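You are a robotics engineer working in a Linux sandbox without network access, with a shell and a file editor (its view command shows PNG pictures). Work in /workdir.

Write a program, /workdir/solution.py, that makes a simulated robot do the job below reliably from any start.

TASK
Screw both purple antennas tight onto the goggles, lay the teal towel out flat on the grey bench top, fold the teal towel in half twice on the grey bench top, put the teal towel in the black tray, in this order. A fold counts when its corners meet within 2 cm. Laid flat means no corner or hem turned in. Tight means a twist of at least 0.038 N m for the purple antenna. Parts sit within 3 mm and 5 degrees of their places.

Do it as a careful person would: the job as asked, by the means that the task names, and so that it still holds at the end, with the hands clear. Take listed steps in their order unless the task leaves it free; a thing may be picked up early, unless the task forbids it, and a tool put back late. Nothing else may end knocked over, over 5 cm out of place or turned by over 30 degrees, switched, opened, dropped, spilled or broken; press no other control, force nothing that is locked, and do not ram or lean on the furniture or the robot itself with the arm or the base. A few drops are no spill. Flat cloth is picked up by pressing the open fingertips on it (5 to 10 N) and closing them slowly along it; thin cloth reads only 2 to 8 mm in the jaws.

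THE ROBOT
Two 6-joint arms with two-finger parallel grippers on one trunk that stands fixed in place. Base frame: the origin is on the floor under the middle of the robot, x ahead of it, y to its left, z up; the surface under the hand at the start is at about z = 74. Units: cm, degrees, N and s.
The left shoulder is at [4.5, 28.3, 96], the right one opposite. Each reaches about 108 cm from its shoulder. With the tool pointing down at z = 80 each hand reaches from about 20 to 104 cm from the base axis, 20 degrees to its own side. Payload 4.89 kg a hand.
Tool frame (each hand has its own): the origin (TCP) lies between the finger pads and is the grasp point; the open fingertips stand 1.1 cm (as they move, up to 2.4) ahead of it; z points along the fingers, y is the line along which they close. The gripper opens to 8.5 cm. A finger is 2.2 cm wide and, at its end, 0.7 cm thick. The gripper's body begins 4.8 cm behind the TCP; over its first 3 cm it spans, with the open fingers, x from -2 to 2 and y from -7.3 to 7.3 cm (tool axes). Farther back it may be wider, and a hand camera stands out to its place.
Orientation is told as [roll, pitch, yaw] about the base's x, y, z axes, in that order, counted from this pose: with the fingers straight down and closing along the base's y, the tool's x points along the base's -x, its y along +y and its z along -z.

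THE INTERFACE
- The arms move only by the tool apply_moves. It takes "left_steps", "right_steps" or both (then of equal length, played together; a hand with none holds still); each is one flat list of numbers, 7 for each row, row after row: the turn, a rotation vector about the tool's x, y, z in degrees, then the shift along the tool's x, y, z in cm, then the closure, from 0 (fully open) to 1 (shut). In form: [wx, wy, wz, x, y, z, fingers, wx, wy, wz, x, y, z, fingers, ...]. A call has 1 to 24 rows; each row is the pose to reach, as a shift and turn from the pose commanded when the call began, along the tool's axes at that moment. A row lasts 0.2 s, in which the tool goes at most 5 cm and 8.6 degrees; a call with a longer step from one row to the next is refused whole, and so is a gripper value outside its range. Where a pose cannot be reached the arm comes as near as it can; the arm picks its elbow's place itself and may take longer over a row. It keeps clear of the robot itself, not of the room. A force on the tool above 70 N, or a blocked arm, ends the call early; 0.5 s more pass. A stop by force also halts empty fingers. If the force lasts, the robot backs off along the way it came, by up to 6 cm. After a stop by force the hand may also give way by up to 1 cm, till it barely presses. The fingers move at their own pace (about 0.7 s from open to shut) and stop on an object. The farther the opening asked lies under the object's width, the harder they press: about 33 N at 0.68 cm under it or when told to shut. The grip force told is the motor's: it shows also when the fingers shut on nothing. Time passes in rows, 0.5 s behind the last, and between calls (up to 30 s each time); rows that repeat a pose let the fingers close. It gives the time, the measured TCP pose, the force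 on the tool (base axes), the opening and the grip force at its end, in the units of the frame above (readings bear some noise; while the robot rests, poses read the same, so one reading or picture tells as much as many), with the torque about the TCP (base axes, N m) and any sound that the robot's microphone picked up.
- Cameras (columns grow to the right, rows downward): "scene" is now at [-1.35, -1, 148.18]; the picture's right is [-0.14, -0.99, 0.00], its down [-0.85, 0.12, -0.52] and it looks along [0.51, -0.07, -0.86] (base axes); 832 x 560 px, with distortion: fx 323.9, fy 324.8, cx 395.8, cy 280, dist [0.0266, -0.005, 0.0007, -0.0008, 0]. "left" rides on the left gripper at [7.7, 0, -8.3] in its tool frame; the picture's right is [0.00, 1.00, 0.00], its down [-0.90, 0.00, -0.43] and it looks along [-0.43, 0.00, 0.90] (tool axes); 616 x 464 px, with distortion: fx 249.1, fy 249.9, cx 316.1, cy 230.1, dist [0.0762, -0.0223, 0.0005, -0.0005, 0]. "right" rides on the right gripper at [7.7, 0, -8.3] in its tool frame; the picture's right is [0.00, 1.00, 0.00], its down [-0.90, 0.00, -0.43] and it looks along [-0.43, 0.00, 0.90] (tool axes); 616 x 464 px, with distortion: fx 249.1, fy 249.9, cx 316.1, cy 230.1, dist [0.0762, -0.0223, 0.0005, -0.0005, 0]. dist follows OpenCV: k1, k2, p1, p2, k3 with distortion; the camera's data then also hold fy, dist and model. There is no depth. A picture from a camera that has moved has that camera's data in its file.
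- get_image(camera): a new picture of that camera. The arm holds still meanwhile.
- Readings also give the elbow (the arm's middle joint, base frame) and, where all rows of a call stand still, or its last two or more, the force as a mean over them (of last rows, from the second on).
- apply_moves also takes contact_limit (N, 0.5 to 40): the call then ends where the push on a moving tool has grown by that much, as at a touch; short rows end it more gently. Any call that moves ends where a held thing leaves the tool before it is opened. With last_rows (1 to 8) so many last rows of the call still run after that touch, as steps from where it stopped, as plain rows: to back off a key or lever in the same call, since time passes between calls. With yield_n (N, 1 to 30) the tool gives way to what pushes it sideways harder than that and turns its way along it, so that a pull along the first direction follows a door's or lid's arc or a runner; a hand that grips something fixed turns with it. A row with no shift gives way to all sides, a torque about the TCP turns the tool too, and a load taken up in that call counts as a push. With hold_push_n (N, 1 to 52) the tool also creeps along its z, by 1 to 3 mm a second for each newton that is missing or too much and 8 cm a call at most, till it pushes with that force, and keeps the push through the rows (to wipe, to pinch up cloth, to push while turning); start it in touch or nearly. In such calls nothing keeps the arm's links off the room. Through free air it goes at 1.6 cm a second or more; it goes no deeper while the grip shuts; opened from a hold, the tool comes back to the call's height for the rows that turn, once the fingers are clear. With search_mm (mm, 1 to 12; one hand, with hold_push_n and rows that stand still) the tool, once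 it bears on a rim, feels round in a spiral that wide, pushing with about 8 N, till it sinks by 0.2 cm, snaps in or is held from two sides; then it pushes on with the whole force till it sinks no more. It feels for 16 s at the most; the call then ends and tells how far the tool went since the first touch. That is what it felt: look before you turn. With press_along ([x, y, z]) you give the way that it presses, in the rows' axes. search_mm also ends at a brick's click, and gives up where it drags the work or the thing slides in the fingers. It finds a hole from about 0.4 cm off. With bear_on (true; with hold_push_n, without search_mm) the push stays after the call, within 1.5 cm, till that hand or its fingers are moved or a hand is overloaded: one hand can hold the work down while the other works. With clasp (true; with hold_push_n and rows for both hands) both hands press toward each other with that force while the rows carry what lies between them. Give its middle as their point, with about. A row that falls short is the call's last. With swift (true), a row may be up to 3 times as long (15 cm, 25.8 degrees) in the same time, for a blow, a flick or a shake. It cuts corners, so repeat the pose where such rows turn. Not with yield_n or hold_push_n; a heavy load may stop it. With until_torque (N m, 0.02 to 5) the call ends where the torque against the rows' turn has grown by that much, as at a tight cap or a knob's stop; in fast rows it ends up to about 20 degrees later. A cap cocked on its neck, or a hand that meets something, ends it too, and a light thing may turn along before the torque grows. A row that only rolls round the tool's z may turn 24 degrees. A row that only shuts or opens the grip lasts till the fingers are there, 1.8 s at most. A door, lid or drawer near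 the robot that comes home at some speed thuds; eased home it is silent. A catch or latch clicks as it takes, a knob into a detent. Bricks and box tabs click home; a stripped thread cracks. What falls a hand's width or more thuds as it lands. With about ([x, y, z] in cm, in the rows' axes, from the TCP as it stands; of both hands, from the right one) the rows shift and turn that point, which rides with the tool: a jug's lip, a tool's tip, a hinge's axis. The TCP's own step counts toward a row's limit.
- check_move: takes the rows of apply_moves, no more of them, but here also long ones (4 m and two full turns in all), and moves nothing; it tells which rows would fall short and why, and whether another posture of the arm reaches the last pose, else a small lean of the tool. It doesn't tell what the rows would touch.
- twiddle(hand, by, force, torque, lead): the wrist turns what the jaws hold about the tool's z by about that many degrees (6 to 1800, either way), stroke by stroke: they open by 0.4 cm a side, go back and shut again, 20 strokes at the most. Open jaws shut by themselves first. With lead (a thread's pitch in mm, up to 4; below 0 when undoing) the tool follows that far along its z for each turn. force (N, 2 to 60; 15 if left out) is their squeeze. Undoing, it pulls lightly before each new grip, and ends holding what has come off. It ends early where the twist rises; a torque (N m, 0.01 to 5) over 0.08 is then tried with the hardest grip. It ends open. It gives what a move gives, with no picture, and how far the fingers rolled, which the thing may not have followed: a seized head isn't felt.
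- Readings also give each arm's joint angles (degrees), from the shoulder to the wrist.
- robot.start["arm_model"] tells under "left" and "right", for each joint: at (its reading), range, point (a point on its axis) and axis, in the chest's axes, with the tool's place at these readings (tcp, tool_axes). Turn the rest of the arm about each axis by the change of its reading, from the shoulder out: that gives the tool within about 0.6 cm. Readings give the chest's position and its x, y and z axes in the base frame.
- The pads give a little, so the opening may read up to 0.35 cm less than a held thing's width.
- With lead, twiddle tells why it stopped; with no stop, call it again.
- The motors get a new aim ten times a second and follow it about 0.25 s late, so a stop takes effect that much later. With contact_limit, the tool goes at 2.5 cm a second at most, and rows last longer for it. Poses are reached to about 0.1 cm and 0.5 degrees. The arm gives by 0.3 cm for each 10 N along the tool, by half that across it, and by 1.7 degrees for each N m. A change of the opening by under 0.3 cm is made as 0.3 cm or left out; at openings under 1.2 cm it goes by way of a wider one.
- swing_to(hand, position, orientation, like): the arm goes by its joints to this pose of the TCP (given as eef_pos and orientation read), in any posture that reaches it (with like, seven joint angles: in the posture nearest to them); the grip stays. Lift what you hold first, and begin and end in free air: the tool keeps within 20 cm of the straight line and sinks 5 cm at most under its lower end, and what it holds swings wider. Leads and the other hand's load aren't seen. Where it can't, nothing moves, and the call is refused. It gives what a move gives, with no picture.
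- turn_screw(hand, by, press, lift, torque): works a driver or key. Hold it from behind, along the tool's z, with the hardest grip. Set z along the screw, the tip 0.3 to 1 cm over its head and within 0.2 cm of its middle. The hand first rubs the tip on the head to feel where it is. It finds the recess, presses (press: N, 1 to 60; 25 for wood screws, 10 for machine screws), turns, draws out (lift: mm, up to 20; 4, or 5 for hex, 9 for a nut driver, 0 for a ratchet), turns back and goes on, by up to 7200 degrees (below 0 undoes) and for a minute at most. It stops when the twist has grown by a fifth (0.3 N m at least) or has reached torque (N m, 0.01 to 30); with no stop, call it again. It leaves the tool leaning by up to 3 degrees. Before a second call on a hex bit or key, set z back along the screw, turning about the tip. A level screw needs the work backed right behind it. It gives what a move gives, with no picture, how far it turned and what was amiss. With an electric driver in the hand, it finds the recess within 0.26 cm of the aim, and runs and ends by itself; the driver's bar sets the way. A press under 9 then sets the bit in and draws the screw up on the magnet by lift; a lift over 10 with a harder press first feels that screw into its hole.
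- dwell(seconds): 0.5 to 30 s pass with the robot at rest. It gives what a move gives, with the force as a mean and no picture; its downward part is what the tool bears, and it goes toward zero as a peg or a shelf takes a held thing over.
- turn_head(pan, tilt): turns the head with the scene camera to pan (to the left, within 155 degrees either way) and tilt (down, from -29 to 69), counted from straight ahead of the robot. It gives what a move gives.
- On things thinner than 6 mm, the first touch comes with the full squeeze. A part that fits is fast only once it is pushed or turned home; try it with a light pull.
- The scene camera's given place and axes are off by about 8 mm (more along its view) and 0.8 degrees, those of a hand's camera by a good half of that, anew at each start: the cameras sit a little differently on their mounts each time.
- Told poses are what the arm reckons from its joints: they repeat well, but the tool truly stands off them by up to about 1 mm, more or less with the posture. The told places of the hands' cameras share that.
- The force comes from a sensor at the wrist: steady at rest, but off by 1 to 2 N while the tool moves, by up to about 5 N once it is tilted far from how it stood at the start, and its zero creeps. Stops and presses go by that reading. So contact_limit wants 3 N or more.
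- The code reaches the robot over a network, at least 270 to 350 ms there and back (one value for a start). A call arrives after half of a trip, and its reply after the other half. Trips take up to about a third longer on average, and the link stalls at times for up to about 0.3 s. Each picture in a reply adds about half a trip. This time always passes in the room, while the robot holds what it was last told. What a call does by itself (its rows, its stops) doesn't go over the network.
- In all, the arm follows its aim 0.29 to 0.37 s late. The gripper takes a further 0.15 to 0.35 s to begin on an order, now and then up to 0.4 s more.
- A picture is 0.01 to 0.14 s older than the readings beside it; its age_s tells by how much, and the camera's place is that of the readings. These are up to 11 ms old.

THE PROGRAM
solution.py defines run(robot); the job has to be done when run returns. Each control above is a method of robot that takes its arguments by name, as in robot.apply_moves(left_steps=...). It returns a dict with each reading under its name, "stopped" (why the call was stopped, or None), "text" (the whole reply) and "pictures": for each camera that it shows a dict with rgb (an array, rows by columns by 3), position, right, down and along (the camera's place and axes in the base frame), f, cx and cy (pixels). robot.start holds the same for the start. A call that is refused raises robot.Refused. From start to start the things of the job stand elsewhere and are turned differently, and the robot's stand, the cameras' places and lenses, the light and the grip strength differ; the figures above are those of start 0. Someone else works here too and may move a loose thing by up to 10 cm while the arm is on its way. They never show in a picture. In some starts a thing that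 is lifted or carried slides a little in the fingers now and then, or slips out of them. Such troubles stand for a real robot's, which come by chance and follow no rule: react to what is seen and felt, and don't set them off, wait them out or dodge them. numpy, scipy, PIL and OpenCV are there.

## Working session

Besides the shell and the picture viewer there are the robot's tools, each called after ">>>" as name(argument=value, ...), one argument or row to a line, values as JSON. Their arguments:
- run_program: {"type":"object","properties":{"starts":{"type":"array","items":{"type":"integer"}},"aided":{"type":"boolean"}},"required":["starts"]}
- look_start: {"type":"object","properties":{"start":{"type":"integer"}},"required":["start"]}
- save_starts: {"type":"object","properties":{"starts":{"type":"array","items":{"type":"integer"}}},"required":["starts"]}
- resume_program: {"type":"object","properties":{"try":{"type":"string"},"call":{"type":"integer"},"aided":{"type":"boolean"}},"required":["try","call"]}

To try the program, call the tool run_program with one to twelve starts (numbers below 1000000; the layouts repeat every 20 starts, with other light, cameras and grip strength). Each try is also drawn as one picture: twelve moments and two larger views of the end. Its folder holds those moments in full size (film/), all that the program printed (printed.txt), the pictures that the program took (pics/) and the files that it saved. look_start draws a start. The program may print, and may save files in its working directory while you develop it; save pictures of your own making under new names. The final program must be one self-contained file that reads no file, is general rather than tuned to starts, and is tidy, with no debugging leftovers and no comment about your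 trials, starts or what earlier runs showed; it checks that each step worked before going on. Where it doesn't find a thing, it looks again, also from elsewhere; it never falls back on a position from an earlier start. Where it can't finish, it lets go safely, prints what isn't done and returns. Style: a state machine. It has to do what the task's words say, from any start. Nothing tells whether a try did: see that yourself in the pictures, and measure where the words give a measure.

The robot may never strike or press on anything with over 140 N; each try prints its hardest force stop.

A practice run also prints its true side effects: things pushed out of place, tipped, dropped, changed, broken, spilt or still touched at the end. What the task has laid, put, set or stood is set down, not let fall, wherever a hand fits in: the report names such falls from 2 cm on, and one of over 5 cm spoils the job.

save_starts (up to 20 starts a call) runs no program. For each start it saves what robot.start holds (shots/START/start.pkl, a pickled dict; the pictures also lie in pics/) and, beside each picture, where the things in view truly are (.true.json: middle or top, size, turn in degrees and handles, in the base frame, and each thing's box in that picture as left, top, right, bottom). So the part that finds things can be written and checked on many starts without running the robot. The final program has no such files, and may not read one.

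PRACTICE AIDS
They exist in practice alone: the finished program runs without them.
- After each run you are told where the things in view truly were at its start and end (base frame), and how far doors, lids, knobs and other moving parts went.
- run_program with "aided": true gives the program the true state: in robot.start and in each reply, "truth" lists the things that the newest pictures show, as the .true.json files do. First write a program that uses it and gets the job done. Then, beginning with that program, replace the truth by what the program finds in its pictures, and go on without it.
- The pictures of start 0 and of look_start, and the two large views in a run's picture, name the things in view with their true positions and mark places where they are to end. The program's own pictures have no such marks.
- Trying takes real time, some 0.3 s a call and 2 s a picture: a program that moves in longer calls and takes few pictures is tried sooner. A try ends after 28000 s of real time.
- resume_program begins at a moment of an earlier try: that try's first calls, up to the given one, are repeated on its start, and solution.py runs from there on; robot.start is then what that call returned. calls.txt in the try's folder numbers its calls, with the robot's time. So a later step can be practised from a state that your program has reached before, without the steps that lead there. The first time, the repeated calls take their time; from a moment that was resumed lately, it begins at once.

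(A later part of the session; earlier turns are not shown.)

```bash
cd /workdir; cat src/a_head.py src/b_view.py src/c_arms.py
```

```text
"""Screw two antennas onto video goggles, then spread, fold and stow a towel.

Lengths are in cm, angles in degrees, forces in N; places are in the base frame.
"""
import itertools

import cv2
import numpy as np
from scipy import ndimage, optimize, spatial
from scipy.spatial.transform import Rotation

LEFT, RIGHT = "left", "right"
HANDS = (LEFT, RIGHT)
SIDE = {LEFT: 1.0, RIGHT: -1.0}
UP = np.array([0.0, 0.0, 1.0])
FINGERS_DOWN = np.diag([-1.0, 1.0, -1.0])

# The gripper.
JAW_MAX = 8.5
PAD_HALF_WIDTH = 1.1
TIP_OPEN, TIP_SHUT = 1.1, 2.4
CAMERA_OUT = 7.7

# The arm: from the TCP to the wrist, the wrist's two offsets, and the two long links nearly stretched.
HAND_LENGTH, WRIST_BACK, WRIST_OFFSET, ARM_SPAN = 24.2, 10.0, 13.4, 80.0

# The things of the job.
TOWEL_LONG, TOWEL_SHORT, CLOTH = 43.8, 29.4, 0.3


class Setback(Exception):
    """A step did not work; the state machine decides how to go on."""


# ---------------------------------------------------------------- geometry

def wrap(angle, period=360.0):
    return (angle + period / 2) % period - period / 2


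def norm(v):
    return float(np.linalg.norm(v))


def unit(v):
    return np.asarray(v, float) / max(norm(v), 1e-9)


def azimuth(v):
    return float(np.degrees(np.arctan2(v[1], v[0])))


def heading(angle):
    return np.array([np.cos(np.radians(angle)), np.sin(np.radians(angle))])


def at(xy, z):
    return np.array([xy[0], xy[1], z], float)


def turn(axis, angle):
    return Rotation.from_rotvec(unit(axis) * angle, degrees=True).as_matrix()


def attitude(yaw=0.0, tilt=0.0, toward=0.0):
    """Tool axes: turned by yaw, the fingers tilted from straight down toward an azimuth."""
    return turn(at(heading(toward - 90.0), 0.0), tilt) @ turn(UP, yaw) @ FINGERS_DOWN


def split_attitude(axes):
    """The yaw and the tilt (a level rotation vector) that make up these tool axes."""
    axis = np.cross(UP, -axes[:, 2])
    tilt = unit(axis) * np.degrees(np.arctan2(norm(axis), -axes[2, 2]))
    level = Rotation.from_rotvec(-tilt, degrees=True).as_matrix() @ axes @ FINGERS_DOWN
    return azimuth(level[:, 0]), tilt


def tip_length(opening):
    """How far the fingertips stand ahead of the TCP."""
    return TIP_SHUT - (TIP_SHUT - TIP_OPEN) * (opening / JAW_MAX) ** 2.2


# ---------------------------------------------------------------- pictures

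# Each paint as a direction in the plane of (log R/G, log B/G), with the spread
# of that direction and the least strength that counts.
PAINTS = {
    "teal": (181.0, 13.0, 0.30),
    "purple": (61.0, 20.0, 0.40),
    "gold": (-77.0, 10.0, 0.38),
    "wood": (-57.0, 11.0, 0.24),
    "orange": (-40.0, 14.0, 0.50),
}


class View:
    """A picture with its camera; mount corrects the camera's told pose."""

    def __init__(self, picture, mount=None):
        self.rgb = picture["rgb"]
        self.lens = np.array([[picture["f"], 0, picture["cx"]],
                              [0, picture.get("fy", picture["f"]), picture["cy"]], [0, 0, 1.0]])
        self.dist = np.array(picture.get("dist", np.zeros(5)), float)
        told = np.column_stack([picture["right"], picture["down"], picture["along"]])
        self.axes = Rotation.from_matrix(told).as_matrix()
        self.position = np.array(picture["position"], float)
        if mount is not None:
            self.position = self.position + self.axes @ mount[:3]
            self.axes = self.axes @ Rotation.from_rotvec(mount[3:], degrees=True).as_matrix()
        smooth = cv2.GaussianBlur(self.rgb.astype(np.float32), (0, 0), 0.8) + 6.0
        self.light = smooth.mean(axis=2)
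        self.chroma = np.log(smooth[..., [0, 2]] / smooth[..., 1:2])
        grey = (np.linalg.norm(self.chroma, axis=2) < 0.25) & (self.light > 55) & (self.light < 235)
        self.grey = 120.0
        if grey.sum() > 2000:
            self.chroma -= np.median(self.chroma[grey], axis=0)
            self.grey = float(np.median(self.light[grey]))

    def pixels(self, in_camera):
        """Pixels of points given in the camera's own axes."""
        depth = np.maximum(in_camera[..., 2], 1e-3)
        x, y = in_camera[..., 0] / depth, in_camera[..., 1] / depth
        k1, k2, p1, p2, k3 = self.dist
        r2 = np.minimum(x * x + y * y, 3.5)
        gain = 1 + r2 * (k1 + r2 * (k2 + r2 * k3))
        u = x * gain + 2 * p1 * x * y + p2 * (r2 + 2 * x * x)
        v = y * gain + 2 * p2 * x * y + p1 * (r2 + 2 * y * y)
        return np.stack([u, v], axis=-1) * np.diag(self.lens)[:2] + self.lens[:2, 2]

    def project(self, points):
        return self.pixels((np.asarray(points, float) - self.position) @ self.axes)

    def rays(self, pixels):
        flat = cv2.undistortPoints(np.array(pixels, float).reshape(-1, 1, 2), self.lens, self.dist)
        return np.column_stack([flat.reshape(-1, 2), np.ones(len(flat))]) @ self.axes.T

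    def on_plane(self, pixels, z):
        """The places (x, y) at height z that these pixels show."""
        rays = self.rays(pixels)
        reach = (z - self.position[2]) / np.minimum(rays[:, 2:], -1e-3)
        return (self.position + rays * reach)[:, :2]

    def paint(self, name):
        direction, spread, least = PAINTS[name]
        a, b = self.chroma[..., 0], self.chroma[..., 1]
        off = np.abs(wrap(np.degrees(np.arctan2(b, a)) - direction))
        return (off < spread) & (np.hypot(a, b) > least) & (self.light > 0.2 * self.grey)

    def blobs(self, name, least):
        """The pixels (column, row) of each patch of a paint, the largest first."""
        mask = cv2.morphologyEx(self.paint(name).astype(np.uint8), cv2.MORPH_CLOSE, np.ones((3, 3), np.uint8))
        labels, count = ndimage.label(ndimage.binary_fill_holes(mask))
        sizes = np.bincount(labels.ravel())
        order = sorted((k for k in range(1, count + 1) if sizes[k] >= least), key=lambda k: -sizes[k])
        return [np.argwhere(labels == k)[:, ::-1].astype(float) for k in order]


def sample(image, pixels):
    """Values of an image between its pixels."""
    return ndimage.map_coordinates(image, [pixels[..., 1], pixels[..., 0]], order=1, mode="nearest")


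def pad_outline(opening):
    """Points on the rims of the two open pads, with the way out of the pad, in the tool frame."""
    points, outward = [], []
    for y in (-opening / 2, opening / 2):
        for x in np.linspace(-0.75, 0.75, 10):
            points.append((x, y, TIP_OPEN))
            outward.append((0, 0, 1))
        for z in np.linspace(TIP_OPEN - 3.3, TIP_OPEN - 0.5, 10):
            points += [(-PAD_HALF_WIDTH, y, z), (PAD_HALF_WIDTH, y, z)]
            outward += [(-1, 0, 0), (1, 0, 0)]
    return np.array(points, float), np.array(outward, float)


def fit_mount(view, tcp, axes, opening):
    """The hand camera's mounting error (shift, turn) from where it sees the pads; also the fit's contrast."""
    points, outward = pad_outline(opening)
    rim = (points @ axes.T + tcp - view.position) @ view.axes
    beyond = rim + 0.01 * outward @ axes.T @ view.axes
    along = view.pixels(rim + 0.01 * np.cross(outward, (0, 1, 0)) @ axes.T @ view.axes) - view.pixels(rim)
    normal = np.stack([-along[:, 1], along[:, 0]], axis=1) / np.linalg.norm(along, axis=1, keepdims=True)
    normal *= np.sign(np.sum(normal * (view.pixels(beyond) - view.pixels(rim)), axis=1))[:, None]

    def contrast(pixels, image, step):
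        inside, outside = sample(image, pixels - step * normal), sample(image, pixels + step * normal)
        return (outside - inside) / (outside + inside)

    steps = np.arange(-1.5, 1.51, 0.1)
    shifts = np.stack(np.meshgrid(steps[3:-3], steps[3:-3], steps, indexing="ij"), axis=-1).reshape(-1, 3)
    scores = np.minimum(contrast(view.pixels(rim - shifts[:, None]), view.light, 2.5), 0.3).mean(axis=1)
    mount = np.concatenate([shifts[np.argmax(scores)], np.zeros(3)])

    def seen(m):
        return view.pixels((rim - m[:3]) @ Rotation.from_rotvec(m[3:], degrees=True).as_matrix())

    offsets = np.arange(-4.0, 4.01, 0.1)
    for _ in range(2):
        probes = seen(mount) + offsets[:, None, None] * normal
        slope = sample(view.light, probes + normal) - sample(view.light, probes - normal)
        edges = probes[np.argmax(slope, axis=0), np.arange(len(rim))]
        mount = optimize.least_squares(
            lambda m: np.concatenate([np.sum((seen(m) - edges) * normal, axis=1) / 0.3, m[3:] / (0.15, 0.15, 0.5)]),
            mount, loss="soft_l1").x
    misfit = np.abs(np.sum((seen(mount) - edges) * normal, axis=1))
    return mount, float(np.mean(misfit < 0.8))



# ---------------------------------------------------------------- the arms

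class Pose:
    """A place and attitude of a TCP, with the jaws' opening."""

    def __init__(self, position, axes, opening):
        self.position, self.axes, self.opening = np.array(position, float), axes, float(opening)

    def but(self, position=None, axes=None, opening=None, shift=(0, 0, 0)):
        return Pose((self.position if position is None else np.array(position, float)) + shift,
                    self.axes if axes is None else axes, self.opening if opening is None else opening)


class Arms:
    """Moves the two hands between poses of the base frame and takes their pictures."""

    def __init__(self, robot):
        self.robot = robot
        self.reading = robot.dwell(seconds=0.5)
        self.aim = {hand: self.measured(hand) for hand in HANDS}
        self.mount = {}
        self.root = {hand: np.array(robot.start["arm_model"][hand]["point"][0]) + self.reading["chest position"]
                     for hand in HANDS}

    def measured(self, hand, opening=None):
        axes = Rotation.from_euler("xyz", self.reading[hand + "_orientation"], degrees=True).as_matrix()
        return Pose(self.reading[hand + "_eef_pos"], axes @ FINGERS_DOWN,
                    min(self.width(hand), JAW_MAX) if opening is None else opening)

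    def width(self, hand):
        return self.reading[hand + "_gripper_width"]

    def force(self, hand):
        return np.array(self.reading[hand + "_ft_force"], float)

    def yaw(self, hand):
        return split_attitude(self.aim[hand].axes)[0]

    def facing(self, hand, position):
        """The yaw at which the wrist stands in the middle of its range."""
        out = position[:2] - self.root[hand][:2]
        return azimuth(out) + SIDE[hand] * np.degrees(np.arcsin(min(1.0, WRIST_OFFSET / norm(out))))

    def wrist_turn(self, hand, position, yaw):
        return wrap(yaw - self.facing(hand, position))

    def easier_yaw(self, hand, place, yaw, later_place=None, later_turn=0.0):
        """The yaw or its opposite, whichever leaves the wrist more room here and after a later turn."""
        swing = 0.0 if later_place is None else wrap(self.facing(hand, later_place) - self.facing(hand, place))

        def strain(choice):
            now = self.wrist_turn(hand, place, choice)
            return max(abs(now), abs(now + later_turn - swing))

        return min((yaw, yaw + 180.0), key=strain)

    def reaches(self, hand, position, axes=FINGERS_DOWN):
        wrist = position - HAND_LENGTH * axes[:, 2]
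        across = at(heading(self.facing(hand, wrist) + 90.0), 0.0)
        wrist = wrist + WRIST_BACK * unit(np.cross(across, axes[:, 2])) + SIDE[hand] * WRIST_OFFSET * across
        return norm(wrist - self.root[hand]) < ARM_SPAN

    def upright(self, hand, position, yaw, opening):
        """A pose with the fingers down, or leaning outward as little as the arm's reach demands."""
        position = np.array(position, float)
        for tilt in range(0, 65, 5):
            axes = attitude(yaw, tilt, self.facing(hand, position))
            if self.reaches(hand, position, axes):
                return Pose(position, axes, opening)
        raise Setback("a place is out of reach")

    def paths(self, goals, step, least=1):
        """Rows that lead the hands through their poses in step, the wrists staying within their range."""
        goals = {hand: goal if isinstance(goal, list) else [goal] for hand, goal in goals.items()}
        rows, last = {hand: [] for hand in goals}, dict(self.aim)
        for k in range(max(map(len, goals.values()))):
            legs, count = {}, least
            for hand, poses in goals.items():
                goal = poses[min(k, len(poses) - 1)]
                start, end = self.coordinates(hand, last[hand]), self.coordinates(hand, goal)
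                legs[hand], last[hand] = (start, end - start), goal
                shift, rotation = norm((end - start)[:3]), norm((end - start)[3:6])
                only_rolls = len(goals) == 1 and norm((end - start)[:5]) < 1e-6
                count = max(count, int(np.ceil(max(shift / step, rotation / (22.0 if only_rolls else 7.6)))))
            for hand, (start, change) in legs.items():
                for q in start + change * np.arange(1, count + 1)[:, None] / count:
                    lean = Rotation.from_rotvec([q[3], q[4], 0], degrees=True).as_matrix()
                    rows[hand].append(Pose(q[:3], lean @ attitude(q[5]), q[6] if least > 1 else last[hand].opening))
        return rows

    def coordinates(self, hand, pose):
        yaw, tilt = split_attitude(pose.axes)
        yaw = self.facing(hand, pose.position) + self.wrist_turn(hand, pose.position, yaw)
        return np.concatenate([pose.position, tilt[:2], [yaw, pose.opening]])

    def numbers(self, hand, rows):
        base, flat = self.aim[hand], []
        for row in rows:
            flat += [*Rotation.from_matrix(base.axes.T @ row.axes).as_rotvec(degrees=True),
                     *(base.axes.T @ (row.position - base.position)), np.clip(1 - row.opening / JAW_MAX, 0, 1)]
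        return [float(value) for value in flat]

    def note(self, reply, hands=()):
        """Take in a reply; the named hands are aimed anew at where they stand."""
        self.reading = reply
        for hand in hands:
            self.aim[hand] = self.measured(hand, self.aim[hand].opening)
        return reply

    def rest(self, seconds=0.5, hands=()):
        self.note(self.robot.dwell(seconds=seconds), hands)

    def miss(self, hand, pose):
        """How far the hand stands from a pose: cm, degrees."""
        now = self.measured(hand)
        return np.array([norm(now.position - pose.position),
                         np.degrees(Rotation.from_matrix(now.axes.T @ pose.axes).magnitude())])

    def play(self, rows, **options):
        """Play the hands' rows together; returns why they ended early, or None."""
        length = len(next(iter(rows.values())))
        size = int(np.ceil(length / np.ceil(length / 24)))
        for first in range(0, length, size):
            part = {hand: poses[first:first + size] for hand, poses in rows.items()}
            steps = {hand + "_steps": self.numbers(hand, poses) for hand, poses in part.items()}
            self.reading = reply = self.robot.apply_moves(**steps, **options)
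            self.aim.update({hand: poses[-1] for hand, poses in part.items()})
            stopped = reply["stopped"]
            if stopped or "hold_push_n" in options:
                self.note(reply, part)
            elif any(np.any(self.miss(hand, self.aim[hand]) > (1.2, 4.0)) for hand in part):
                self.note(reply, part)
                stopped = "the arm fell short"
            if stopped:
                log("STOP", stopped[:140], reply["text"][:0 if "left the tool" in stopped else 900].replace("\n", " | "))  # dev
                return stopped
        return None

    def move(self, goals, step=4.5):
        """Move through free air; goals maps each hand to a pose or a list of poses."""
        stopped = self.play(self.paths(goals, step))
        if stopped:
            raise Setback("a move was stopped: " + stopped)

    def settle(self, goals):
        """Stand at these poses exactly, whatever the last touch left in the arms' aim."""
        for _ in range(3):
            off = [hand for hand, pose in goals.items() if np.any(self.miss(hand, pose) > (0.12, 0.6))]
            if not off:
                return
            self.rest(hands=off)
            self.move({hand: goals[hand] for hand in off})

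    def jaws(self, openings, rows=1, **options):
        goals = {hand: self.aim[hand].but(opening=width) for hand, width in openings.items()}
        return self.play(self.paths(goals, 1.0, least=rows), **options)

    def view(self, camera):
        return View(self.robot.get_image(camera=camera)["pictures"][camera], self.mount.get(camera))
```

```bash
cd /workdir; cat src/d_cloth.py
```

```text
# ---------------------------------------------------------------- seeing the towel

class Corner:
    """A tip of the towel's outline, with the way into the cloth."""

    def __init__(self, tip, inward, angle=90.0):
        self.tip, self.inward, self.angle = np.array(tip, float), unit(inward), angle


class Towel:
    """What one picture shows of the towel as it lies at a height."""

    SPACING = 0.1

    def __init__(self, view, z):
        self.view, self.z = view, z
        paint = cv2.morphologyEx(view.paint("teal").astype(np.uint8), cv2.MORPH_CLOSE, np.ones((3, 3), np.uint8))
        paint = cv2.GaussianBlur(cv2.morphologyEx(paint, cv2.MORPH_OPEN, np.ones((3, 3), np.uint8)) * 255, (0, 0), 0.9)
        fine = cv2.resize(paint, None, fx=3, fy=3, interpolation=cv2.INTER_LINEAR) > 175
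        contours = cv2.findContours(fine.astype(np.uint8), cv2.RETR_EXTERNAL, cv2.CHAIN_APPROX_NONE)[0]
        contours = [c for c in contours if cv2.contourArea(c) > 2000]
        if not contours:
            raise Setback("the towel is not in view")
        pixels = (max(contours, key=cv2.contourArea)[:, 0] - 1.0) / 3
        self.whole = bool(np.all(pixels > 2) and np.all(pixels < np.array(paint.shape[::-1]) - 3))
        ring = view.on_plane(pixels, z)
        self.area = cv2.contourArea(ring.astype(np.float32), oriented=True)
        if self.area < 0:
            ring, self.area = ring[::-1], -self.area
        ring = ndimage.gaussian_filter1d(ring, 2.0, axis=0, mode="wrap")
        arc = np.concatenate([[0], np.cumsum(np.minimum(np.linalg.norm(np.diff(ring, axis=0), axis=1), 2.0))])
        even = np.arange(0, arc[-1], self.SPACING)
        self.ring = np.column_stack([np.interp(even, arc, ring[:, 0]), np.interp(even, arc, ring[:, 1])])
        self.middle = (self.ring.min(axis=0) + self.ring.max(axis=0)) / 2

    def distance(self, points):
        """How far points lie from the outline."""
        return spatial.cKDTree(self.ring).query(points)[0]

    def corners(self, chord=4.0):
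        """The outline's outward corners."""
        count = int(chord / self.SPACING)
        ahead, behind = np.roll(self.ring, -count, axis=0) - self.ring, np.roll(self.ring, count, axis=0) - self.ring
        first = np.degrees(np.arctan2(ahead[:, 1], ahead[:, 0]))
        angle = (np.degrees(np.arctan2(behind[:, 1], behind[:, 0])) - first) % 360
        sharpest = angle == ndimage.minimum_filter1d(angle, 2 * count + 1, mode="wrap")
        return [Corner(self.ring[k], heading(first[k] + angle[k] / 2), angle[k])
                for k in np.flatnonzero(sharpest & (angle < 135))]

    def corner_near(self, expected, within=3.0):
        """The tip that points the same way as an expected corner and lies near it."""
        offsets = self.ring - expected.tip
        near = offsets[np.linalg.norm(offsets, axis=1) < within + 3.0]
        if len(near) > 20:
            across = heading(azimuth(expected.inward) + 90)
            depth = near @ expected.inward
            cap = near[depth < depth.min() + 1.2] @ across
            tip = expected.tip + depth.min() * expected.inward + (cap.min() + cap.max()) / 2 * across
            if norm(tip - expected.tip) < within and np.ptp(cap) < 7.0:
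                return Corner(tip, expected.inward, expected.angle)
        raise Setback("a corner of the towel is not where it was")

    def frame(self):
        """The corners, anticlockwise, of the four straight sides that fit the outline best."""
        box = cv2.boxPoints(cv2.minAreaRect(self.ring.astype(np.float32))).astype(float)
        if cv2.contourArea(box.astype(np.float32), oriented=True) < 0:
            box = box[::-1]
        lines = []
        for start, end in zip(box, np.roll(box, -1, axis=0)):
            along, inward = unit(end - start), heading(azimuth(end - start) + 90)
            run, depth = (self.ring - start) @ along / norm(end - start), (self.ring - start) @ inward
            side = (run > 0.15) & (run < 0.85) & (depth < 4.0)
            slope, gap = np.polyfit(run[side], depth[side], 1) if side.sum() > 20 else (0.0, 0.0)
            lines.append((start + gap * inward, end - start + slope * inward))
        return np.array([p + u * np.linalg.solve(np.column_stack([u, -v]), q - p)[0]
                         for (p, u), (q, v) in zip(lines[-1:] + lines[:-1], lines)])

    def misfit(self, frame):
        """How far the outline strays from a frame at the worst, corners included."""
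        border = frame.astype(np.float32)
        stray = max(abs(cv2.pointPolygonTest(border, tuple(map(float, p)), True)) for p in self.ring[::5])
        return max(stray, self.distance(frame).max() - 0.3)

    def shade(self, places):
        """How much darker the cloth is at these places than around them."""
        brightness = np.log(self.view.light)
        points = np.concatenate([places, np.full(places.shape[:-1] + (1,), self.z)], axis=-1)
        return sample(ndimage.gaussian_filter(brightness, 4.0) - brightness, self.view.project(points))

    def hem_shows(self, start, end):
        """The share of a line along which a hem shows, as the outline or as a shadow on cloth below."""
        line = start + np.linspace(0.1, 0.9, 40)[:, None] * (end - start)
        strip = line[:, None] + np.linspace(-2.8, 2.8, 29)[:, None] * heading(azimuth(end - start) + 90)
        inside = self.distance(strip) > 0.8
        return float(np.mean(((self.shade(strip) * inside).max(axis=1) > 0.03) | (self.distance(line) < 1.6)))

    def creased(self, frame, margin=2.2):
        """The area within a frame, away from its sides, that the shadows of hems and creases cover."""
        first, second = frame[1] - frame[0], frame[3] - frame[0]
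        a, b = np.meshgrid(*(np.arange(margin, norm(side) - margin, 0.25) / norm(side) for side in (first, second)))
        places = frame[0] + a[..., None] * first + b[..., None] * second
        places += (a * b)[..., None] * (frame[2] - frame[1] - second)
        return float(np.sum(self.shade(places) > 0.04)) * 0.25 ** 2

    def long_hems(self):
        """Pairs of corners that a long hem joins, the cloth to the left of the way from first to second."""
        corners, hems = self.corners(), []
        for first, second in itertools.permutations(corners, 2):
            way = azimuth(second.tip - first.tip)
            leans = wrap(azimuth(first.inward) - way), wrap(way + 180 - azimuth(second.inward))
            fits = abs(norm(second.tip - first.tip) - TOWEL_LONG) < 3.5 and all(-5 < lean < 75 for lean in leans)
            if fits and any(c.angle > 75 and abs(lean - c.angle / 2) < 14 for c, lean in zip((first, second), leans)):
                hems.append((self.hem_shows(first.tip, second.tip), first, second))
        return sorted(hems, key=lambda hem: -hem[0])


def sides_of(frame):
    return np.linalg.norm(np.roll(frame, -1, axis=0) - frame, axis=1)


def corner_of(frame, k):
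    return Corner(frame[k % 4], unit(frame[(k + 1) % 4] - frame[k % 4]) + unit(frame[(k - 1) % 4] - frame[k % 4]))
```

```bash
cd /workdir; cat src/g_towel.py
```

```text
# ---------------------------------------------------------------- handling the towel

class TowelWork:
    """Pinches, hangs, lays, folds and stows the towel in the free lane of the bench."""

    def __init__(self, arms, site):
        self.arms, self.site = arms, site
        self.span, self.yaws = 0.0, {}

    def height(self, clearance):
        """The TCP's height at which shut fingertips stand this far over the bench."""
        return self.site.z + TIP_SHUT + clearance

    def park(self, hand):
        return {hand: Pose(at(self.site.parking[hand], self.site.z + 30), attitude(), JAW_MAX)}

    def look(self, place, height=38.0):
        """See the whole towel from above."""
        for _ in range(3):
            above = self.arms.upright(LEFT, at(place - (3.0, 0.0), self.site.z + height), 0.0, JAW_MAX)
            self.arms.move({LEFT: above, **self.park(RIGHT)})
            towel = Towel(self.arms.view(LEFT), self.site.z + CLOTH)
            if towel.whole and norm(towel.middle - place) < 12.0:
                break
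            place = towel.middle
        log("LOOK", towel.middle.round(1), tw(self.arms))  # dev
        return towel

    def holds(self, hand):
        return self.arms.aim[hand].opening < 0.1 < self.arms.width(hand)

    def confirm(self, hands):
        if not all(self.holds(hand) for hand in hands):
            raise Setback("the towel is not in the fingers")

    def pinch(self, corners, yaws, layers, bite):
        """Look at each corner from close by, press the open fingers down beside it and shut them."""
        arms, opening = self.arms, min(2 * bite + 3.8, JAW_MAX)

        def poses(z):
            return {hand: Pose(at(corner.tip + (bite if corner.angle > 75 else max(bite, SHARP)) * corner.inward, z), attitude(yaws[hand]), opening)
                    for hand, corner in corners.items()}

        arms.move({hand: arms.upright(hand, pose.position, yaws[hand], opening)
                   for hand, pose in poses(self.site.z + 13).items()})
        corners = {hand: Towel(arms.view(hand), self.site.z + layers * CLOTH).corner_near(corner)
                   for hand, corner in corners.items()}
        floor = self.site.z + tip_length(opening)
        arms.move({hand: [high, low] for (hand, high), low
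                   in zip(poses(floor + 5).items(), poses(floor + 0.6 + layers * CLOTH).values())}, step=3.0)
        arms.play({hand: [arms.aim[hand]] * (4 + layers) for hand in corners}, hold_push_n=6)
        log("  pressed", ["%.2f %.1f" % (arms.aim[h].position[2] - floor, arms.force(h)[2]) for h in corners], arms.reading["t"], tw(arms))  # dev
        self.shut(list(corners), opening)
        log("PINCH", [(h, c.tip.round(1), arms.width(h)) for h, c in corners.items()], "t", arms.reading["t"], tw(arms))  # dev
        self.confirm(corners)
        return corners

    def shut(self, hands, opening):
        """Shut the fingers slowly along the bench, rising as they lengthen, and lift what they have gathered."""
        arms = self.arms
        pressed = {hand: arms.aim[hand].but(shift=-tip_length(opening) * UP) for hand in hands}
        for _ in range(4):
            widths = [*np.arange(max(map(arms.width, hands)) - CLOSE, 1.2, -CLOSE), *[0.0] * (1 if CLOSE > 1 else 5)]
            wiggle = [(-1) ** k * WIGGLE * (CLOSE < 1 and k < len(widths) - 1) for k in range(len(widths))]
            if not arms.play({hand: [pose.but(shift=tip_length(before) * UP, opening=width, axes=turn(UP, roll) @ pose.axes)
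                                     for before, width, roll in zip([opening] + widths, widths, wiggle)]
                              for hand, pose in pressed.items()}):
                break
        log("  shut", ["%.2f %.1f" % (arms.measured(h).position[2] - 76.4, arms.force(h)[2]) for h in hands], arms.reading["t"])  # dev
        for _ in range(3):
            if not arms.play({hand: [arms.aim[hand].but(shift=rise * UP, opening=0.0) for rise in (1.0, 2.5)]
                              for hand in hands}):
                break
        arms.note(arms.reading, hands)

    def release(self, hands):
        self.arms.jaws(dict.fromkeys(hands, 4.5), rows=3)
        self.arms.move({hand: self.arms.aim[hand].but(shift=12 * UP) for hand in hands})

    def link_hands(self, span):
        """From now on both hands keep this span and turn with the line between them."""
        line = self.line()[1]
        self.span, self.yaws = span, {hand: self.arms.yaw(hand) - line for hand in HANDS}

    def line(self):
        """The middle between the hands, the azimuth from the right to the left one, and their span."""
        left, right = (self.arms.aim[hand].position for hand in HANDS)
        return (left + right) / 2, azimuth(left - right), norm((left - right)[:2])

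    def tauten(self, length, stride=0.5):
        """Part the hands until the hem between them is just straight."""
        arms, pulls = self.arms, []
        middle, line, span = self.line()
        for self.span in np.arange(min(span, length - 0.5) - 0.2, length + 0.3, stride):
            self.carry([(middle[:2], middle[2] - self.height(0.0), line)])
            pulls.append((arms.force(RIGHT) - arms.force(LEFT))[:2] @ heading(line) / 2)
            if pulls[-1] > min(pulls) + 1.0:
                self.span -= 0.4
                break
        log("TAUT", "%.1f -> %.1f" % (span, self.span), np.round(pulls, 1), [arms.width(h) for h in HANDS])  # dev

    def carry(self, stations, step=3.5):
        """Lead the linked hands through stations: their middle (x, y), their clearance, their line's azimuth."""
        middle, line, _ = self.line()
        last, goals = np.append(middle, line), {hand: [] for hand in HANDS}
        for place, clearance, line in stations:
            station = np.array([*place, self.height(clearance), last[3] + wrap(line - last[3])])
            for q in np.linspace(last, station, 2 + int(abs(station[3] - last[3]) / 15))[1:]:
                for hand in HANDS:
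                    position = q[:3] + at(SIDE[hand] * self.span / 2 * heading(q[3]), 0.0)
                    goals[hand].append(self.arms.upright(hand, position, q[3] + self.yaws[hand], 0.0))
            last = station
        self.arms.move(goals, step)
        self.confirm(HANDS)

    def take_edge(self, corners, layers, bite, later_middle):
        """Pinch two corners that will hang side by side, the right hand's on the right."""
        turning = wrap(90.0 - azimuth(corners[LEFT].tip - corners[RIGHT].tip))
        half = norm(corners[LEFT].tip - corners[RIGHT].tip) / 2
        yaws = {}
        for hand, corner in corners.items():
            later = later_middle + (0.0, SIDE[hand] * half)
            yaws[hand] = azimuth(corner.inward)
            if abs(self.arms.wrist_turn(hand, later, yaws[hand] + turning)) > 110:
                yaws[hand] = self.arms.easier_yaw(hand, corner.tip, yaws[hand], later, turning)
        self.pinch(corners, yaws, layers, bite)
        self.link_hands(self.line()[2])

    # Spreading.

    def free_corner(self, towel):
        """The most corner-like tip of a heap that the left hand can take without touching anything else."""
        def merit(corner):
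            return min(self.site.clearance(corner.tip), 12.0) - abs(corner.angle - 85.0) / 15.0

        corners = [corner for corner in towel.corners()
                   if self.arms.reaches(LEFT, at(corner.tip, self.height(3.0))) and self.site.clearance(corner.tip) > 5.0]
        if not corners:
            raise Setback("no corner of the towel can be reached")
        return max(corners, key=merit)

    def draw_out(self, corner, bite):
        """Hang the towel from a corner and lay it along the lane; the far end is a corner. Returns that end."""
        arms, site = self.arms, self.site
        start, lane = np.array([site.near + 2.0, site.right - 3.0]), 68.0
        way = heading(lane)
        turning = wrap(lane + 180.0 - azimuth(corner.inward))
        yaw = arms.easier_yaw(LEFT, corner.tip, azimuth(corner.inward), start + 30 * way, turning)
        corner = self.pinch({LEFT: corner}, {LEFT: yaw}, 2, bite)[LEFT]
        yaw_laid = yaw + turning
        arms.move({LEFT: [arms.upright(LEFT, at(corner.tip + (0.0, 4.0), self.height(24.0)), yaw, 0.0),
                          arms.upright(LEFT, at(start + 6 * way, self.height(50.0)), yaw_laid, 0.0),
                          arms.upright(LEFT, at(start, self.height(56.0)), yaw_laid, 0.0)]})
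        self.confirm([LEFT])
        log(" hang", start, tw(arms))  # dev
        arms.move({LEFT: [arms.upright(LEFT, at(start + run * way, self.height(clearance)), yaw_laid, 0.0)
                          for run, clearance in ((16.0, 49.0), (32.0, 37.0), (62.0, 7.0), (68.0, 2.0))]}, step=4.0)
        self.confirm([LEFT])
        arms.move({RIGHT: arms.upright(RIGHT, at(start + 18 * way, site.z + 24.0), lane, JAW_MAX)})
        towel, held = Towel(arms.view(RIGHT), site.z + CLOTH), arms.aim[LEFT].position[:2]
        tail = max(towel.corners(), key=lambda c: norm(c.tip - held), default=None)
        if tail is None:
            raise Setback("the towel's far end is not in view")
        log("TAIL", tail.tip.round(1), "%.0f %.0f len %.1f" % (tail.angle, azimuth(tail.inward), norm(tail.tip - held)), tw(arms))  # dev
        return tail, norm(tail.tip - held)

    def lay_diagonal(self, tail):
        """With one corner in the left hand, take the opposite one and lay the towel out between them."""
        arms, site = self.arms, self.site
        self.pinch({RIGHT: tail}, {RIGHT: azimuth(tail.inward)}, 1, bite=0.8)
        self.link_hands(self.line()[2])
        end = np.array([site.near + 1.0, site.right])
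        line = next((line for line in range(90, 55, -5)
                     if arms.reaches(RIGHT, at(end + (TOWEL_SHORT + 1) * heading(line - 56), self.height(2.0)))), 60)
        middle, back = end + 25 * heading(line), heading(line - 90)
        self.carry([(middle + 16 * back, 27.0, line), (middle + 32 * back, 25.0, line)], step=4.5)
        self.tauten(np.hypot(TOWEL_LONG, TOWEL_SHORT) - 1.5, 1.2)
        self.carry([(middle + run * back, clearance, line) for run, clearance in ((25, 19), (6, 4), (0, 0.7))])
        self.release(HANDS)

    def lay_flat(self, first, second):
        """Hang the towel from the corners of a long hem and draw it onto the bench."""
        site = self.site
        outward = first.tip[1] < second.tip[1]
        corners = {RIGHT: first, LEFT: second} if outward else {LEFT: first, RIGHT: second}
        way = np.array([1.0 if outward else -1.0, 0.0])
        end = np.array([site.near, site.right]) + (TOWEL_SHORT if outward else 1.0, TOWEL_LONG / 2)
        start = end - (TOWEL_SHORT + 9) * way
        self.take_edge(corners, 1, BITE, start)
        middle, line, _ = self.line()
        self.carry([(middle[:2], 12.0, line), (start + 8 * way, TOWEL_SHORT + 6, 90), (start, TOWEL_SHORT + 2, 90)], step=4.5)
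        self.tauten(TOWEL_LONG)
        self.carry([(start + 12 * way, TOWEL_SHORT - 4, 90), (end - 5 * way, 4.0, 90), (end, 0.5, 90)], step=3.0)
        log("LAID", [self.arms.measured(h).position for h in HANDS], tw(self.arms))  # dev
        self.release(HANDS)

    # Folding and stowing.

    def fold(self, frame, length, layers):
        """Lift the right-hand side of this length, lay half of the towel down and the other half back on it."""
        arms, site = self.arms, self.site
        sides = [k for k in range(4) if abs(sides_of(frame)[k - 1] - length) < 3.5]
        k = min(sides, key=lambda k: frame[k, 1] + frame[(k + 1) % 4, 1])
        width = sides_of(frame)[k]
        start = np.array([site.near - 4.0, site.right + width / 2])
        ahead = np.array([1.0, 0.0])
        self.take_edge({LEFT: corner_of(frame, k), RIGHT: corner_of(frame, k + 1)}, layers, BITE if layers == 1 else 1.2, start)
        middle, line, _ = self.line()
        self.carry([(middle[:2] + 3 * heading(line - 90), 14.0, line), (start + 6 * ahead, length + 4, 90)], step=4.5)
        self.carry([(start, length + 2, 90)])
        self.tauten(TOWEL_SHORT if layers == 1 else width)
        log(" hang", start, tw(arms))  # dev
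        if layers == 1:
            self.carry([(start + 6 * ahead, length - 6, 90), (start + 28 * ahead, 23.0, 90), (start + 43 * ahead, 17.0, 90)], step=3.5)
            bottom = 8.0
        else:
            def bottoms():
                c = np.array(sorted(tw(arms)[0], key=lambda p: p[2])[:2]); c = c[np.argsort(c[:, 0])]
                return (c[0] - at(start, 74.3)).round(1).tolist(), (c[1] - c[0]).round(1).tolist()
            PATHS = {0: [(12, 24.4, 0), (22, 12, 0)], 1: [(0, 20, 0), (10, 15, 0), (20, 10, 0)], 2: [(3, 20, 0), (12, 14, 0), (20, 10, 0)],
                     3: [(0, 31.4, 40), (0, 21, 40), (10, 15, 20), (20, 10, 0)], 4: [(0, 31.4, 40), (4, 21, 40), (12, 15, 20), (20, 10, 0)],
                     5: [(0, 31.4, 65), (10, 25, 65), (20, 14, 40), (22, 11, 0)], 6: [(0, 31.4, -30), (0, 19, -30), (10, 14, -15), (20, 10, 0)]}
            for v in [(VAR + i) % 7 for i in range(7)] + [1 + VAR % 2]:
                self.carry([(start + 8 * ahead, 22, 90), (start, length + 3, 90)], step=4.5); arms.rest(0.7)
                h = bottoms()
                arms.move({hand: [Pose(at(start + (x, SIDE[hand] * self.span / 2), self.height(z)), attitude(90 + self.yaws[hand], lean, 180), 0) for x, z, lean in PATHS[v]] for hand in HANDS}, step=3.0)
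                log("DRAPE", v, "hang", h, "laid", bottoms())
            bottom = 2.0
        log(" turn", tw(arms))  # dev
        self.carry([(start + (bottom + 16) * ahead, 12.0 if layers == 1 else 10.0, 90), (start + (bottom + 10) * ahead, 8.5, 90)], step=3.0)
        tips = {}
        for hand in HANDS:
            expected = Corner(start + (bottom, SIDE[hand] * width / 2), (1.0, -SIDE[hand]))
            tips[hand] = Towel(arms.view(hand), site.z + layers * CLOTH).corner_near(expected, within=9.0).tip
        log("UNDER", tips, tw(arms))  # dev
        line = azimuth(tips[LEFT] - tips[RIGHT])
        end, back = (tips[LEFT] + tips[RIGHT]) / 2, heading(line - 90)
        if layers == 1:
            end = end + 0.3 * heading(line)
        else:
            end = tips[LEFT] - self.span / 2 * heading(line) + 0.3 * back
        self.carry([(end + 4 * back, 5.0, line), (end + 1.2 * back, 1.8 + layers * CLOTH, line),
                    (end, 0.3 + layers * CLOTH, line)], step=1.5)
        log("PLACED", [arms.measured(h).position for h in HANDS], tw(arms))  # dev
        self.release(HANDS)
        return tips[LEFT]

    def stow(self, frame, open_corner):
        """Carry the folded towel by the corner where its four corners meet and draw it into the tray."""
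        arms, site = self.arms, self.site
        k = int(np.argmin(np.linalg.norm(frame - open_corner, axis=1)))
        corner, diagonal = corner_of(frame, k), frame[(k + 2) % 4] - frame[k]
        long_side = max((frame[(k + 1) % 4] - frame[k], frame[k - 1] - frame[k]), key=norm)
        turning = wrap(site.tray_heading + 180.0 - azimuth(long_side))
        trail = heading(azimuth(diagonal) + turning)
        bite, length = SBITE, norm(diagonal)
        end = site.tray - (length / 2 - 1.2) * trail
        yaw = arms.easier_yaw(RIGHT, corner.tip, azimuth(corner.inward), end, turning)
        arms.move(self.park(LEFT))
        self.pinch({RIGHT: corner}, {RIGHT: yaw}, 4, bite)
        here, start = arms.aim[RIGHT].position[:2], end + (length - 4) * trail

        def pose(place, clearance, angle):
            return arms.upright(RIGHT, at(place, self.height(clearance)), angle, 0.0)

        arms.move({RIGHT: [pose(here + 0.3 * diagonal, 0.6 * length, yaw), pose(here + 0.5 * diagonal, length + 12, yaw),
                           pose(start, length + 12, yaw + turning), pose(start, length + 1, yaw + turning)]}, step=3.5)
        self.confirm([RIGHT])
        arms.view("scene")  # dev
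        log(" hang", tw(arms))  # dev
        arms.move({RIGHT: [pose(start - 6 * trail, length - 6, yaw + turning), pose(end + 3 * trail, 4.5, yaw + turning),
                           pose(end, 1.0, yaw + turning)]}, step=2.5)
        log("STOWED", brief(arms, RIGHT), tw(arms))  # dev
        self.release([RIGHT])
```

```bash
cd /workdir; cat dev/util.py dev/e12.py dev/build.sh dev/lg.sh dev/nth.py dev/looks.py dev/mont.py dev/load.py
```

```text
# ---- dev helpers
import pickle, os
def things(r, name):
    return [o for o in r.get("truth", []) if o["name"] == name]
def log(*a):
    with open("log.txt", "a") as f: print(*a, file=f)
def brief(A, h):
    r = A.reading
    return "t %.1f %s %s F %s w %.2f gf %.1f %s" % (r["t"], r[h + "_eef_pos"], r[h + "_orientation"], r[h + "_ft_force"], r[h + "_gripper_width"], r[h + "_grasp_force"], (r["stopped"] or "")[:150])
def tw(A):
    t = things(A.reading, "teal towel")
    return (t[0]["own_corners"], t[0]["lies_open"], t[0]["top_z"]) if t else None
def calib(A, h):
    A.note(A.robot.dwell(seconds=0.5)); p = A.measured(h)
    A.mount[h], q = fit_mount(A.view(h), p.position, p.axes, A.width(h)); log("mount", h, A.mount[h].round(2), q)
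def pinch(A, spots, w=3.5, push=7, rows=8):
    A.move({h: Pose(at(p, 84), attitude(y), w) for h, (p, y) in spots.items()})
    A.move({h: A.aim[h].but(at(p, 74 + tip_length(w) + 1.8)) for h, (p, y) in spots.items()}, step=2.5)
    A.play({h: [A.aim[h]] * 7 for h in spots}, hold_push_n=push)
    if A.jaws(dict.fromkeys(spots, 0), rows, hold_push_n=push): A.jaws(dict.fromkeys(spots, 0), hold_push_n=push)
    for h in spots: log("  closed", brief(A, h))
class TrueSite:
    def __init__(self, s0):
        b = things(s0, "grey bench top")[0]["top"]; self.z = 74.0; pts = []
        for o in things(s0, "video goggles") + things(s0, "antenna holder"):
            u = heading(o["yaw"]); v = heading(o["yaw"] + 90)
            pts += [np.array(o["centre"][:2]) + o["size"][0] / 2 * np.cos(a) * u + o["size"][1] / 2 * np.sin(a) * v for a in np.linspace(0, 6.28, 40)]
        self.obstacles = np.array(pts); self.near = max(b[0] - 34.2 + 3.5, 34.0); self.right = self.obstacles[:, 1].max() + 10
        self.tray = np.array([b[0] - 16, b[1] - 67.8]); self.tray_heading = 0.0
        self.parking = {LEFT: (42, 50), RIGHT: (45, min(-28, self.right - 35))}
    def clearance(self, p):
        return np.linalg.norm(self.obstacles - p, axis=1).min()
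def run(robot):
    global VAR, BITE, CLOSE, WIGGLE, SHARP, SBITE
    A = Arms(robot); s0 = robot.start
    gg = things(s0, "video goggles")[0]["centre"]; VAR = int(abs(gg[0] * 10 + gg[1] * 10)) % 12
    BITE = (0.6, 0.3)[VAR % 2]; CLOSE = (0.45, 1.6)[VAR // 2 % 2]; SHARP = (0.6, 1.5, 1.5)[VAR % 3]; SBITE = 1.6
    site = TrueSite(s0); site.near = max(site.near, 37.0); W = TowelWork(A, site); log("variant", VAR, "bite", BITE, "close", CLOSE, "sharp", SHARP, site.near, site.right)
    calib(A, LEFT); calib(A, RIGHT)
    for WIGGLE in (0.1, 0.3, 0.6, 1.2):
        t0 = A.reading["t"]; p = A.aim[LEFT]
        A.play({LEFT: [p.but(opening=w, axes=turn(UP, (-1) ** k * WIGGLE) @ p.axes) for k, w in enumerate((8, 7.5, 7, 6.5, 7, 7.5, 8, 8.5))]})
        log("wiggle", WIGGLE, round(A.reading["t"] - t0, 1))
        if A.reading["t"] - t0 < (3.1 if WIGGLE > 0.1 else 4.0): break
    place = np.array(things(s0, "teal towel")[0]["centre"][:2]); stage = 0; lays = 0; fails = 0
    for it in range(10):
        try:
            if A.reading["t"] > 260 and stage == 0: print("slow"); return
            t = W.look(place); f = t.frame(); sd = np.sort(sides_of(f)); place = np.array([site.near + 15, site.right + 22])
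            log("STATE", stage, "t %.0f" % A.reading["t"], "sides", sides_of(f).round(1), "misfit %.1f creased %.1f area %.0f" % (t.misfit(f), t.creased(f), t.area), [round(h[0], 2) for h in t.long_hems()])
            if stage == 1: oc = W.fold(f, TOWEL_SHORT, 2); stage = 2; continue
            if stage == 2:
                W.stow(f, oc); A.move({RIGHT: A.upright(RIGHT, at(site.tray, 100), 0, 8.5)}); A.view(RIGHT); log("END", tw(A)); print("done", VAR); return
            flat = sd[0] > 28.3 and sd[2] > 41.8 and t.misfit(f) < 1.4 and t.creased(f) < 2
            if flat or (lays >= 2 and t.area > 1200): W.fold(f, TOWEL_LONG, 1); stage = 1; continue
            if t.area > 1100:
                k = max(range(4), key=lambda k: sides_of(f)[k])
                W.lay_flat(corner_of(f, k), corner_of(f, k + 1)); lays += 1; continue
            hems = [h for h in t.long_hems() if h[0] > 0.6]
            if hems:
                best = max(hems, key=lambda h: h[0] - 0.01 * (abs(h[1].angle - 90) + abs(h[2].angle - 90)))
                W.lay_flat(best[1], best[2]); lays += 1; continue
            c = W.free_corner(t)
            for k in range(3):
                c, n = W.draw_out(c, 0.8 if k else 1.5)
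                if n > (45 if k else 48): break
                W.release([LEFT]); A.move(W.park(RIGHT))
            W.lay_diagonal(c)
        except Setback as e:
            log("SETBACK", e, brief(A, LEFT), brief(A, RIGHT)); A.view("scene"); fails += 1
            if fails > 1 or stage: print("setback", stage, str(e)[:40]); return
            hs = [h for h in HANDS if W.holds(h)]
            if hs: A.play(A.paths({h: A.upright(h, at(A.aim[h].position, 78), A.yaw(h), 0) for h in hs}, 4))
            A.jaws(dict.fromkeys(HANDS, 5)); A.play(A.paths({h: A.aim[h].but(at(A.aim[h].position, 95)) for h in HANDS}, 4))
#!/bin/bash
# build.sh experiment.py : library + dev helpers + experiment
cd /workdir; cat src/[a-y]_*.py dev/util.py dev/$1 > solution.py; python3 -m py_compile solution.py; date
#!/bin/bash
# lg.sh run start [width]: compact log
sed -e "s/array(//g; s/np.float64(//g; s/the commanded pose.*//; s/, /,/g; s/'//g" /workdir/runs/$1_start$2/log.txt | grep -v "^mount" | cut -c1-${3:-200}
import glob,sys
# nth.py run starts(comma) idx(comma) : paths of the n-th pictures (after the start pictures)
run=sys.argv[1]
for s in sys.argv[2].split(','):
    fs=sorted(f for f in glob.glob(f'/workdir/runs/{run}_start{s}/pics/*.png') if not f.split('/')[-1].startswith('000'))
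    for i in sys.argv[3].split(','):
        i=int(i)
        print(fs[i] if -len(fs)<=i<len(fs) else '/workdir/v/black.png')
exec(open('/workdir/dev/load.py').read())
# looks.py run start : list pictures with camera height
for f in pics(sys.argv[1],sys.argv[2]):
    p=picture(f); print(os.path.basename(f)[:-4], int(p['position'][2]), end=' | ')
import cv2,glob,numpy as np,sys,os
# usage: mont.py out cols scale files...
out,cols,sc=sys.argv[1],int(sys.argv[2]),float(sys.argv[3])
ims=[]
for f in sys.argv[4:]:
    im=cv2.imread(f); im=cv2.resize(im,(int(616*sc),int(464*sc)),interpolation=cv2.INTER_AREA)
    cv2.putText(im,(f.split("_start")[-1].split("/")[0]+":" if "_start" in f else "")+os.path.basename(f)[:-4],(3,14),0,0.5,(0,255,255),1); ims.append(im)
while len(ims)%cols: ims.append(ims[0]*0)
cv2.imwrite(out,np.vstack([np.hstack(ims[i:i+cols]) for i in range(0,len(ims),cols)]))
import glob, json, sys, os, pickle
import numpy as np, cv2
from PIL import Image
G = {}
for f in sorted(glob.glob('/workdir/src/[a-y]_*.py')): exec(open(f).read(), G)
G['log'] = print
globals().update({k: v for k, v in G.items() if not k.startswith('__')})
def picture(path):
    d = json.load(open(path[:-4] + '.json')); d = d.get('camera', d) if isinstance(d.get('camera'), dict) else d
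    d['rgb'] = np.array(Image.open(path).convert('RGB')); return d
def pics(run, s):
    return sorted(f for f in glob.glob(f'/workdir/runs/{run}_start{s}/pics/*.png') if not os.path.basename(f).startswith('000'))
def mounts(run, s):
    m = {}
    for l in open(f'/workdir/runs/{run}_start{s}/log.txt'):
        if l.startswith('mount'): m[l.split()[1]] = np.array(l.split('[')[1].split(']')[0].split(), float)
    return m
def view_of(path):
    run, s = path.split('/runs/')[1].split('/')[0].split('_start'); cam = path[:-4].split('_')[-1]
    return View(picture(path), mounts(run, s).get(cam))
```

```bash
cd /workdir; grep -H "variant\|wiggle" runs/013_start*/log.txt | cut -c1-160; grep -H "SETBACK\|STOP" runs/013_start*/log.txt | cut -c1-420
```

```text
runs/013_start0/log.txt:variant 8 bite 0.6 close 0.45 sharp 1.5 37.0 7.590941156007315
runs/013_start0/log.txt:wiggle 0.1 3.2
runs/013_start1/log.txt:variant 5 bite 0.3 close 0.45 sharp 1.5 37.0 -16.605238887635778
runs/013_start1/log.txt:wiggle 0.1 3.4
runs/013_start12/log.txt:variant 10 bite 0.6 close 1.6 sharp 1.5 37.0 9.014808320835758
runs/013_start12/log.txt:wiggle 0.1 3.1
runs/013_start14/log.txt:variant 1 bite 0.3 close 0.45 sharp 1.5 44.2 -9.088335145481544
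runs/013_start14/log.txt:wiggle 0.1 3.3
runs/013_start17/log.txt:variant 2 bite 0.6 close 1.6 sharp 1.5 37.0 -8.517119191866037
runs/013_start17/log.txt:wiggle 0.1 3.2
runs/013_start19/log.txt:variant 10 bite 0.6 close 1.6 sharp 1.5 44.2 11.882746604620156
runs/013_start19/log.txt:wiggle 0.1 3.2
runs/013_start2/log.txt:variant 4 bite 0.6 close 0.45 sharp 1.5 39.2 6.253764637518636
runs/013_start2/log.txt:wiggle 0.1 3.4
runs/013_start4/log.txt:variant 4 bite 0.6 close 0.45 sharp 1.5 39.2 -4.718827479165407
runs/013_start4/log.txt:wiggle 0.1 3.3
runs/013_start6/log.txt:variant 3 bite 0.3 close 1.6 sharp 0.6 37.0 2.750383780047578
runs/013_start6/log.txt:wiggle 0.1 3.2
runs/013_start7/log.txt:variant 11 bite 0.3 close 1.6 sharp 1.5 37.0 1.8080408421142327
runs/013_start7/log.txt:wiggle 0.1 3.2
runs/013_start8/log.txt:variant 7 bite 0.3 close 1.6 sharp 1.5 37.0 4.198977323974869
runs/013_start8/log.txt:wiggle 0.1 3.3
runs/013_start9/log.txt:variant 9 bite 0.3 close 0.45 sharp 0.6 37.0 5.0230019402929065
runs/013_start9/log.txt:wiggle 0.1 3.3
runs/013_start1/log.txt:SETBACK the towel is not in the fingers t 170.3 [38.09, 26.39, 76.96] [-0.1, 0.4, -46.4] F [-0.1, -0.5, 0.1] w 0.25 gf 20.9  t 170.3 [37.93, -15.77, 76.94] [0.0, 0.1, 45.6] F [0.3, 0.5, -0.5] w 0.00 gf 16.3 
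runs/013_start12/log.txt:SETBACK the towel is not in the fingers t 152.6 [42.86, 51.62, 79.03] [0.2, -0.3, -52.2] F [-0.1, 0.1, -0.4] w 0.43 gf 38.1  t 152.6 [38.04, 11.09, 78.72] [0.2, 0.1, 41.6] F [0.0, -0.3, -0.4] w 0.00 gf 28.4 
runs/013_start17/log.txt:STOP the arm fell short t: 221.8 | left_eef_pos: [48.37, -9.79, 87.95] | left_orientation: [0.0, 0.1, 48.5] | left_ft_force: [0.0, -0.4, 0.2] | left_torque: [0.04, 0.0, 0.0] | left_gripper_width: 6.19 | left_grasp_force: 0.1 | left_joint angles: [39.1, 31.2, 0.0, 89.9, 121.1, 89.9, 87.7] | left_elbow: [22.58, 27.6, 132.41] | left hand out of reach, approached as far as the arm can: row 19 (ro
runs/013_start17/log.txt:SETBACK a move was stopped: the arm fell short t 221.8 [48.37, -9.79, 87.95] [0.0, 0.1, 48.5] F [0.0, -0.4, 0.2] w 6.19 gf 0.1  t 221.8 [68.4, -9.06, 87.0] [0.0, -0.3, 140.5] F [0.0, 0.6, -0.3] w 6.24 gf 0.1 
runs/013_start19/log.txt:STOP the arm fell short t: 233.9 | left_eef_pos: [47.65, 33.13, 102.93] | left_orientation: [-56.6, 39.4, -67.3] | left_ft_force: [-2.7, -2.0, -0.3] | left_torque: [0.24, -0.25, -0.19] | left_gripper_width: 0.33 | left_grasp_force: 8.3 | left_joint angles: [-4.1, 29.3, 0.0, 76.7, 41.2, 93.8, -47.2] | left_elbow: [26.79, 42.8, 133.1] | right_eef_pos: [46.95, 12.55, 103.46] | right_orientation:
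runs/013_start19/log.txt:SETBACK a move was stopped: the arm fell short t 233.9 [47.65, 33.13, 102.93] [-56.6, 39.4, -67.3] F [-2.7, -2.0, -0.3] w 0.33 gf 8.3  t 233.9 [46.95, 12.55, 103.46] [56.4, 39.9, 66.8] F [0.2, 0.9, -2.6] w 0.28 gf 5.6 
runs/013_start4/log.txt:SETBACK the towel is not in the fingers t 152.5 [40.3, -3.32, 78.63] [-0.1, -0.2, 42.4] F [0.0, -0.1, -0.4] w 0.53 gf 6.4  t 152.5 [67.58, -4.94, 79.28] [-0.1, 0.3, 131.7] F [-0.1, -0.7, 0.1] w 0.00 gf 33.5 
runs/013_start4/log.txt:SETBACK a corner of the towel is not where it was t 195.7 [53.2, 22.7, 84.93] [0.1, -0.4, -43.0] F [0.0, -1.0, 0.0] w 0.37 gf 41.5  t 195.7 [53.24, -3.9, 84.98] [0.2, 0.0, 45.4] F [-0.4, 1.0, 0.1] w 0.21 gf 41.6 
runs/013_start6/log.txt:STOP stopped in row 15 (right hand): the held thing left the tool; the commanded pose is now the measured one 
runs/013_start6/log.txt:SETBACK a move was stopped: stopped in row 15 (right hand): the held thing left the tool; the commanded pose is now the measured one t 149.4 [39.15, 31.69, 124.06] [-0.3, -0.2, -44.8] F [0.2, 0.3, -0.3] w 0.45 gf 22.7 stopped in row 15 (right hand): the held thing left the tool; the commanded pose is now the measured one t 149.4 [39.1, 3.33, 124.27] [0.0, -0.1, 44.9] F [-1.1, -0.5, 0.3] w 0.00
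runs/013_start6/log.txt:STOP the arm fell short t: 156.9 | left_eef_pos: [39.0, 31.78, 79.44] | left_orientation: [0.4, -0.4, -44.7] | left_ft_force: [0.3, -0.4, 3.1] | left_mean force: [0.41, 0.12, 4.45] | left_torque: [0.1, 0.03, -0.02] | left_gripper_width: 5.01 | left_grasp_force: 0.0 | left_joint angles: [-5.7, 4.8, 0.0, 147.8, 153.2, 90.0, -50.4] | left_elbow: [9.59, 41.69, 138.29] | right_eef_pos: [39.07, 3.34
runs/013_start6/log.txt:STOP the arm fell short t: 159.5 | left_eef_pos: [39.23, 31.64, 93.6] | left_orientation: [0.2, -0.1, -44.7] | left_ft_force: [0.6, 0.2, 0.4] | left_torque: [-0.03, 0.08, -0.03] | left_gripper_width: 5.01 | left_grasp_force: 0.0 | left_joint angles: [-5.3, -16.8, 0.0, 135.6, 119.0, 90.1, -50.0] | left_elbow: [-6.2, 40.2, 136.69] | right_eef_pos: [39.11, 3.34, 94.96] | right_orientation: [0.1, 
```

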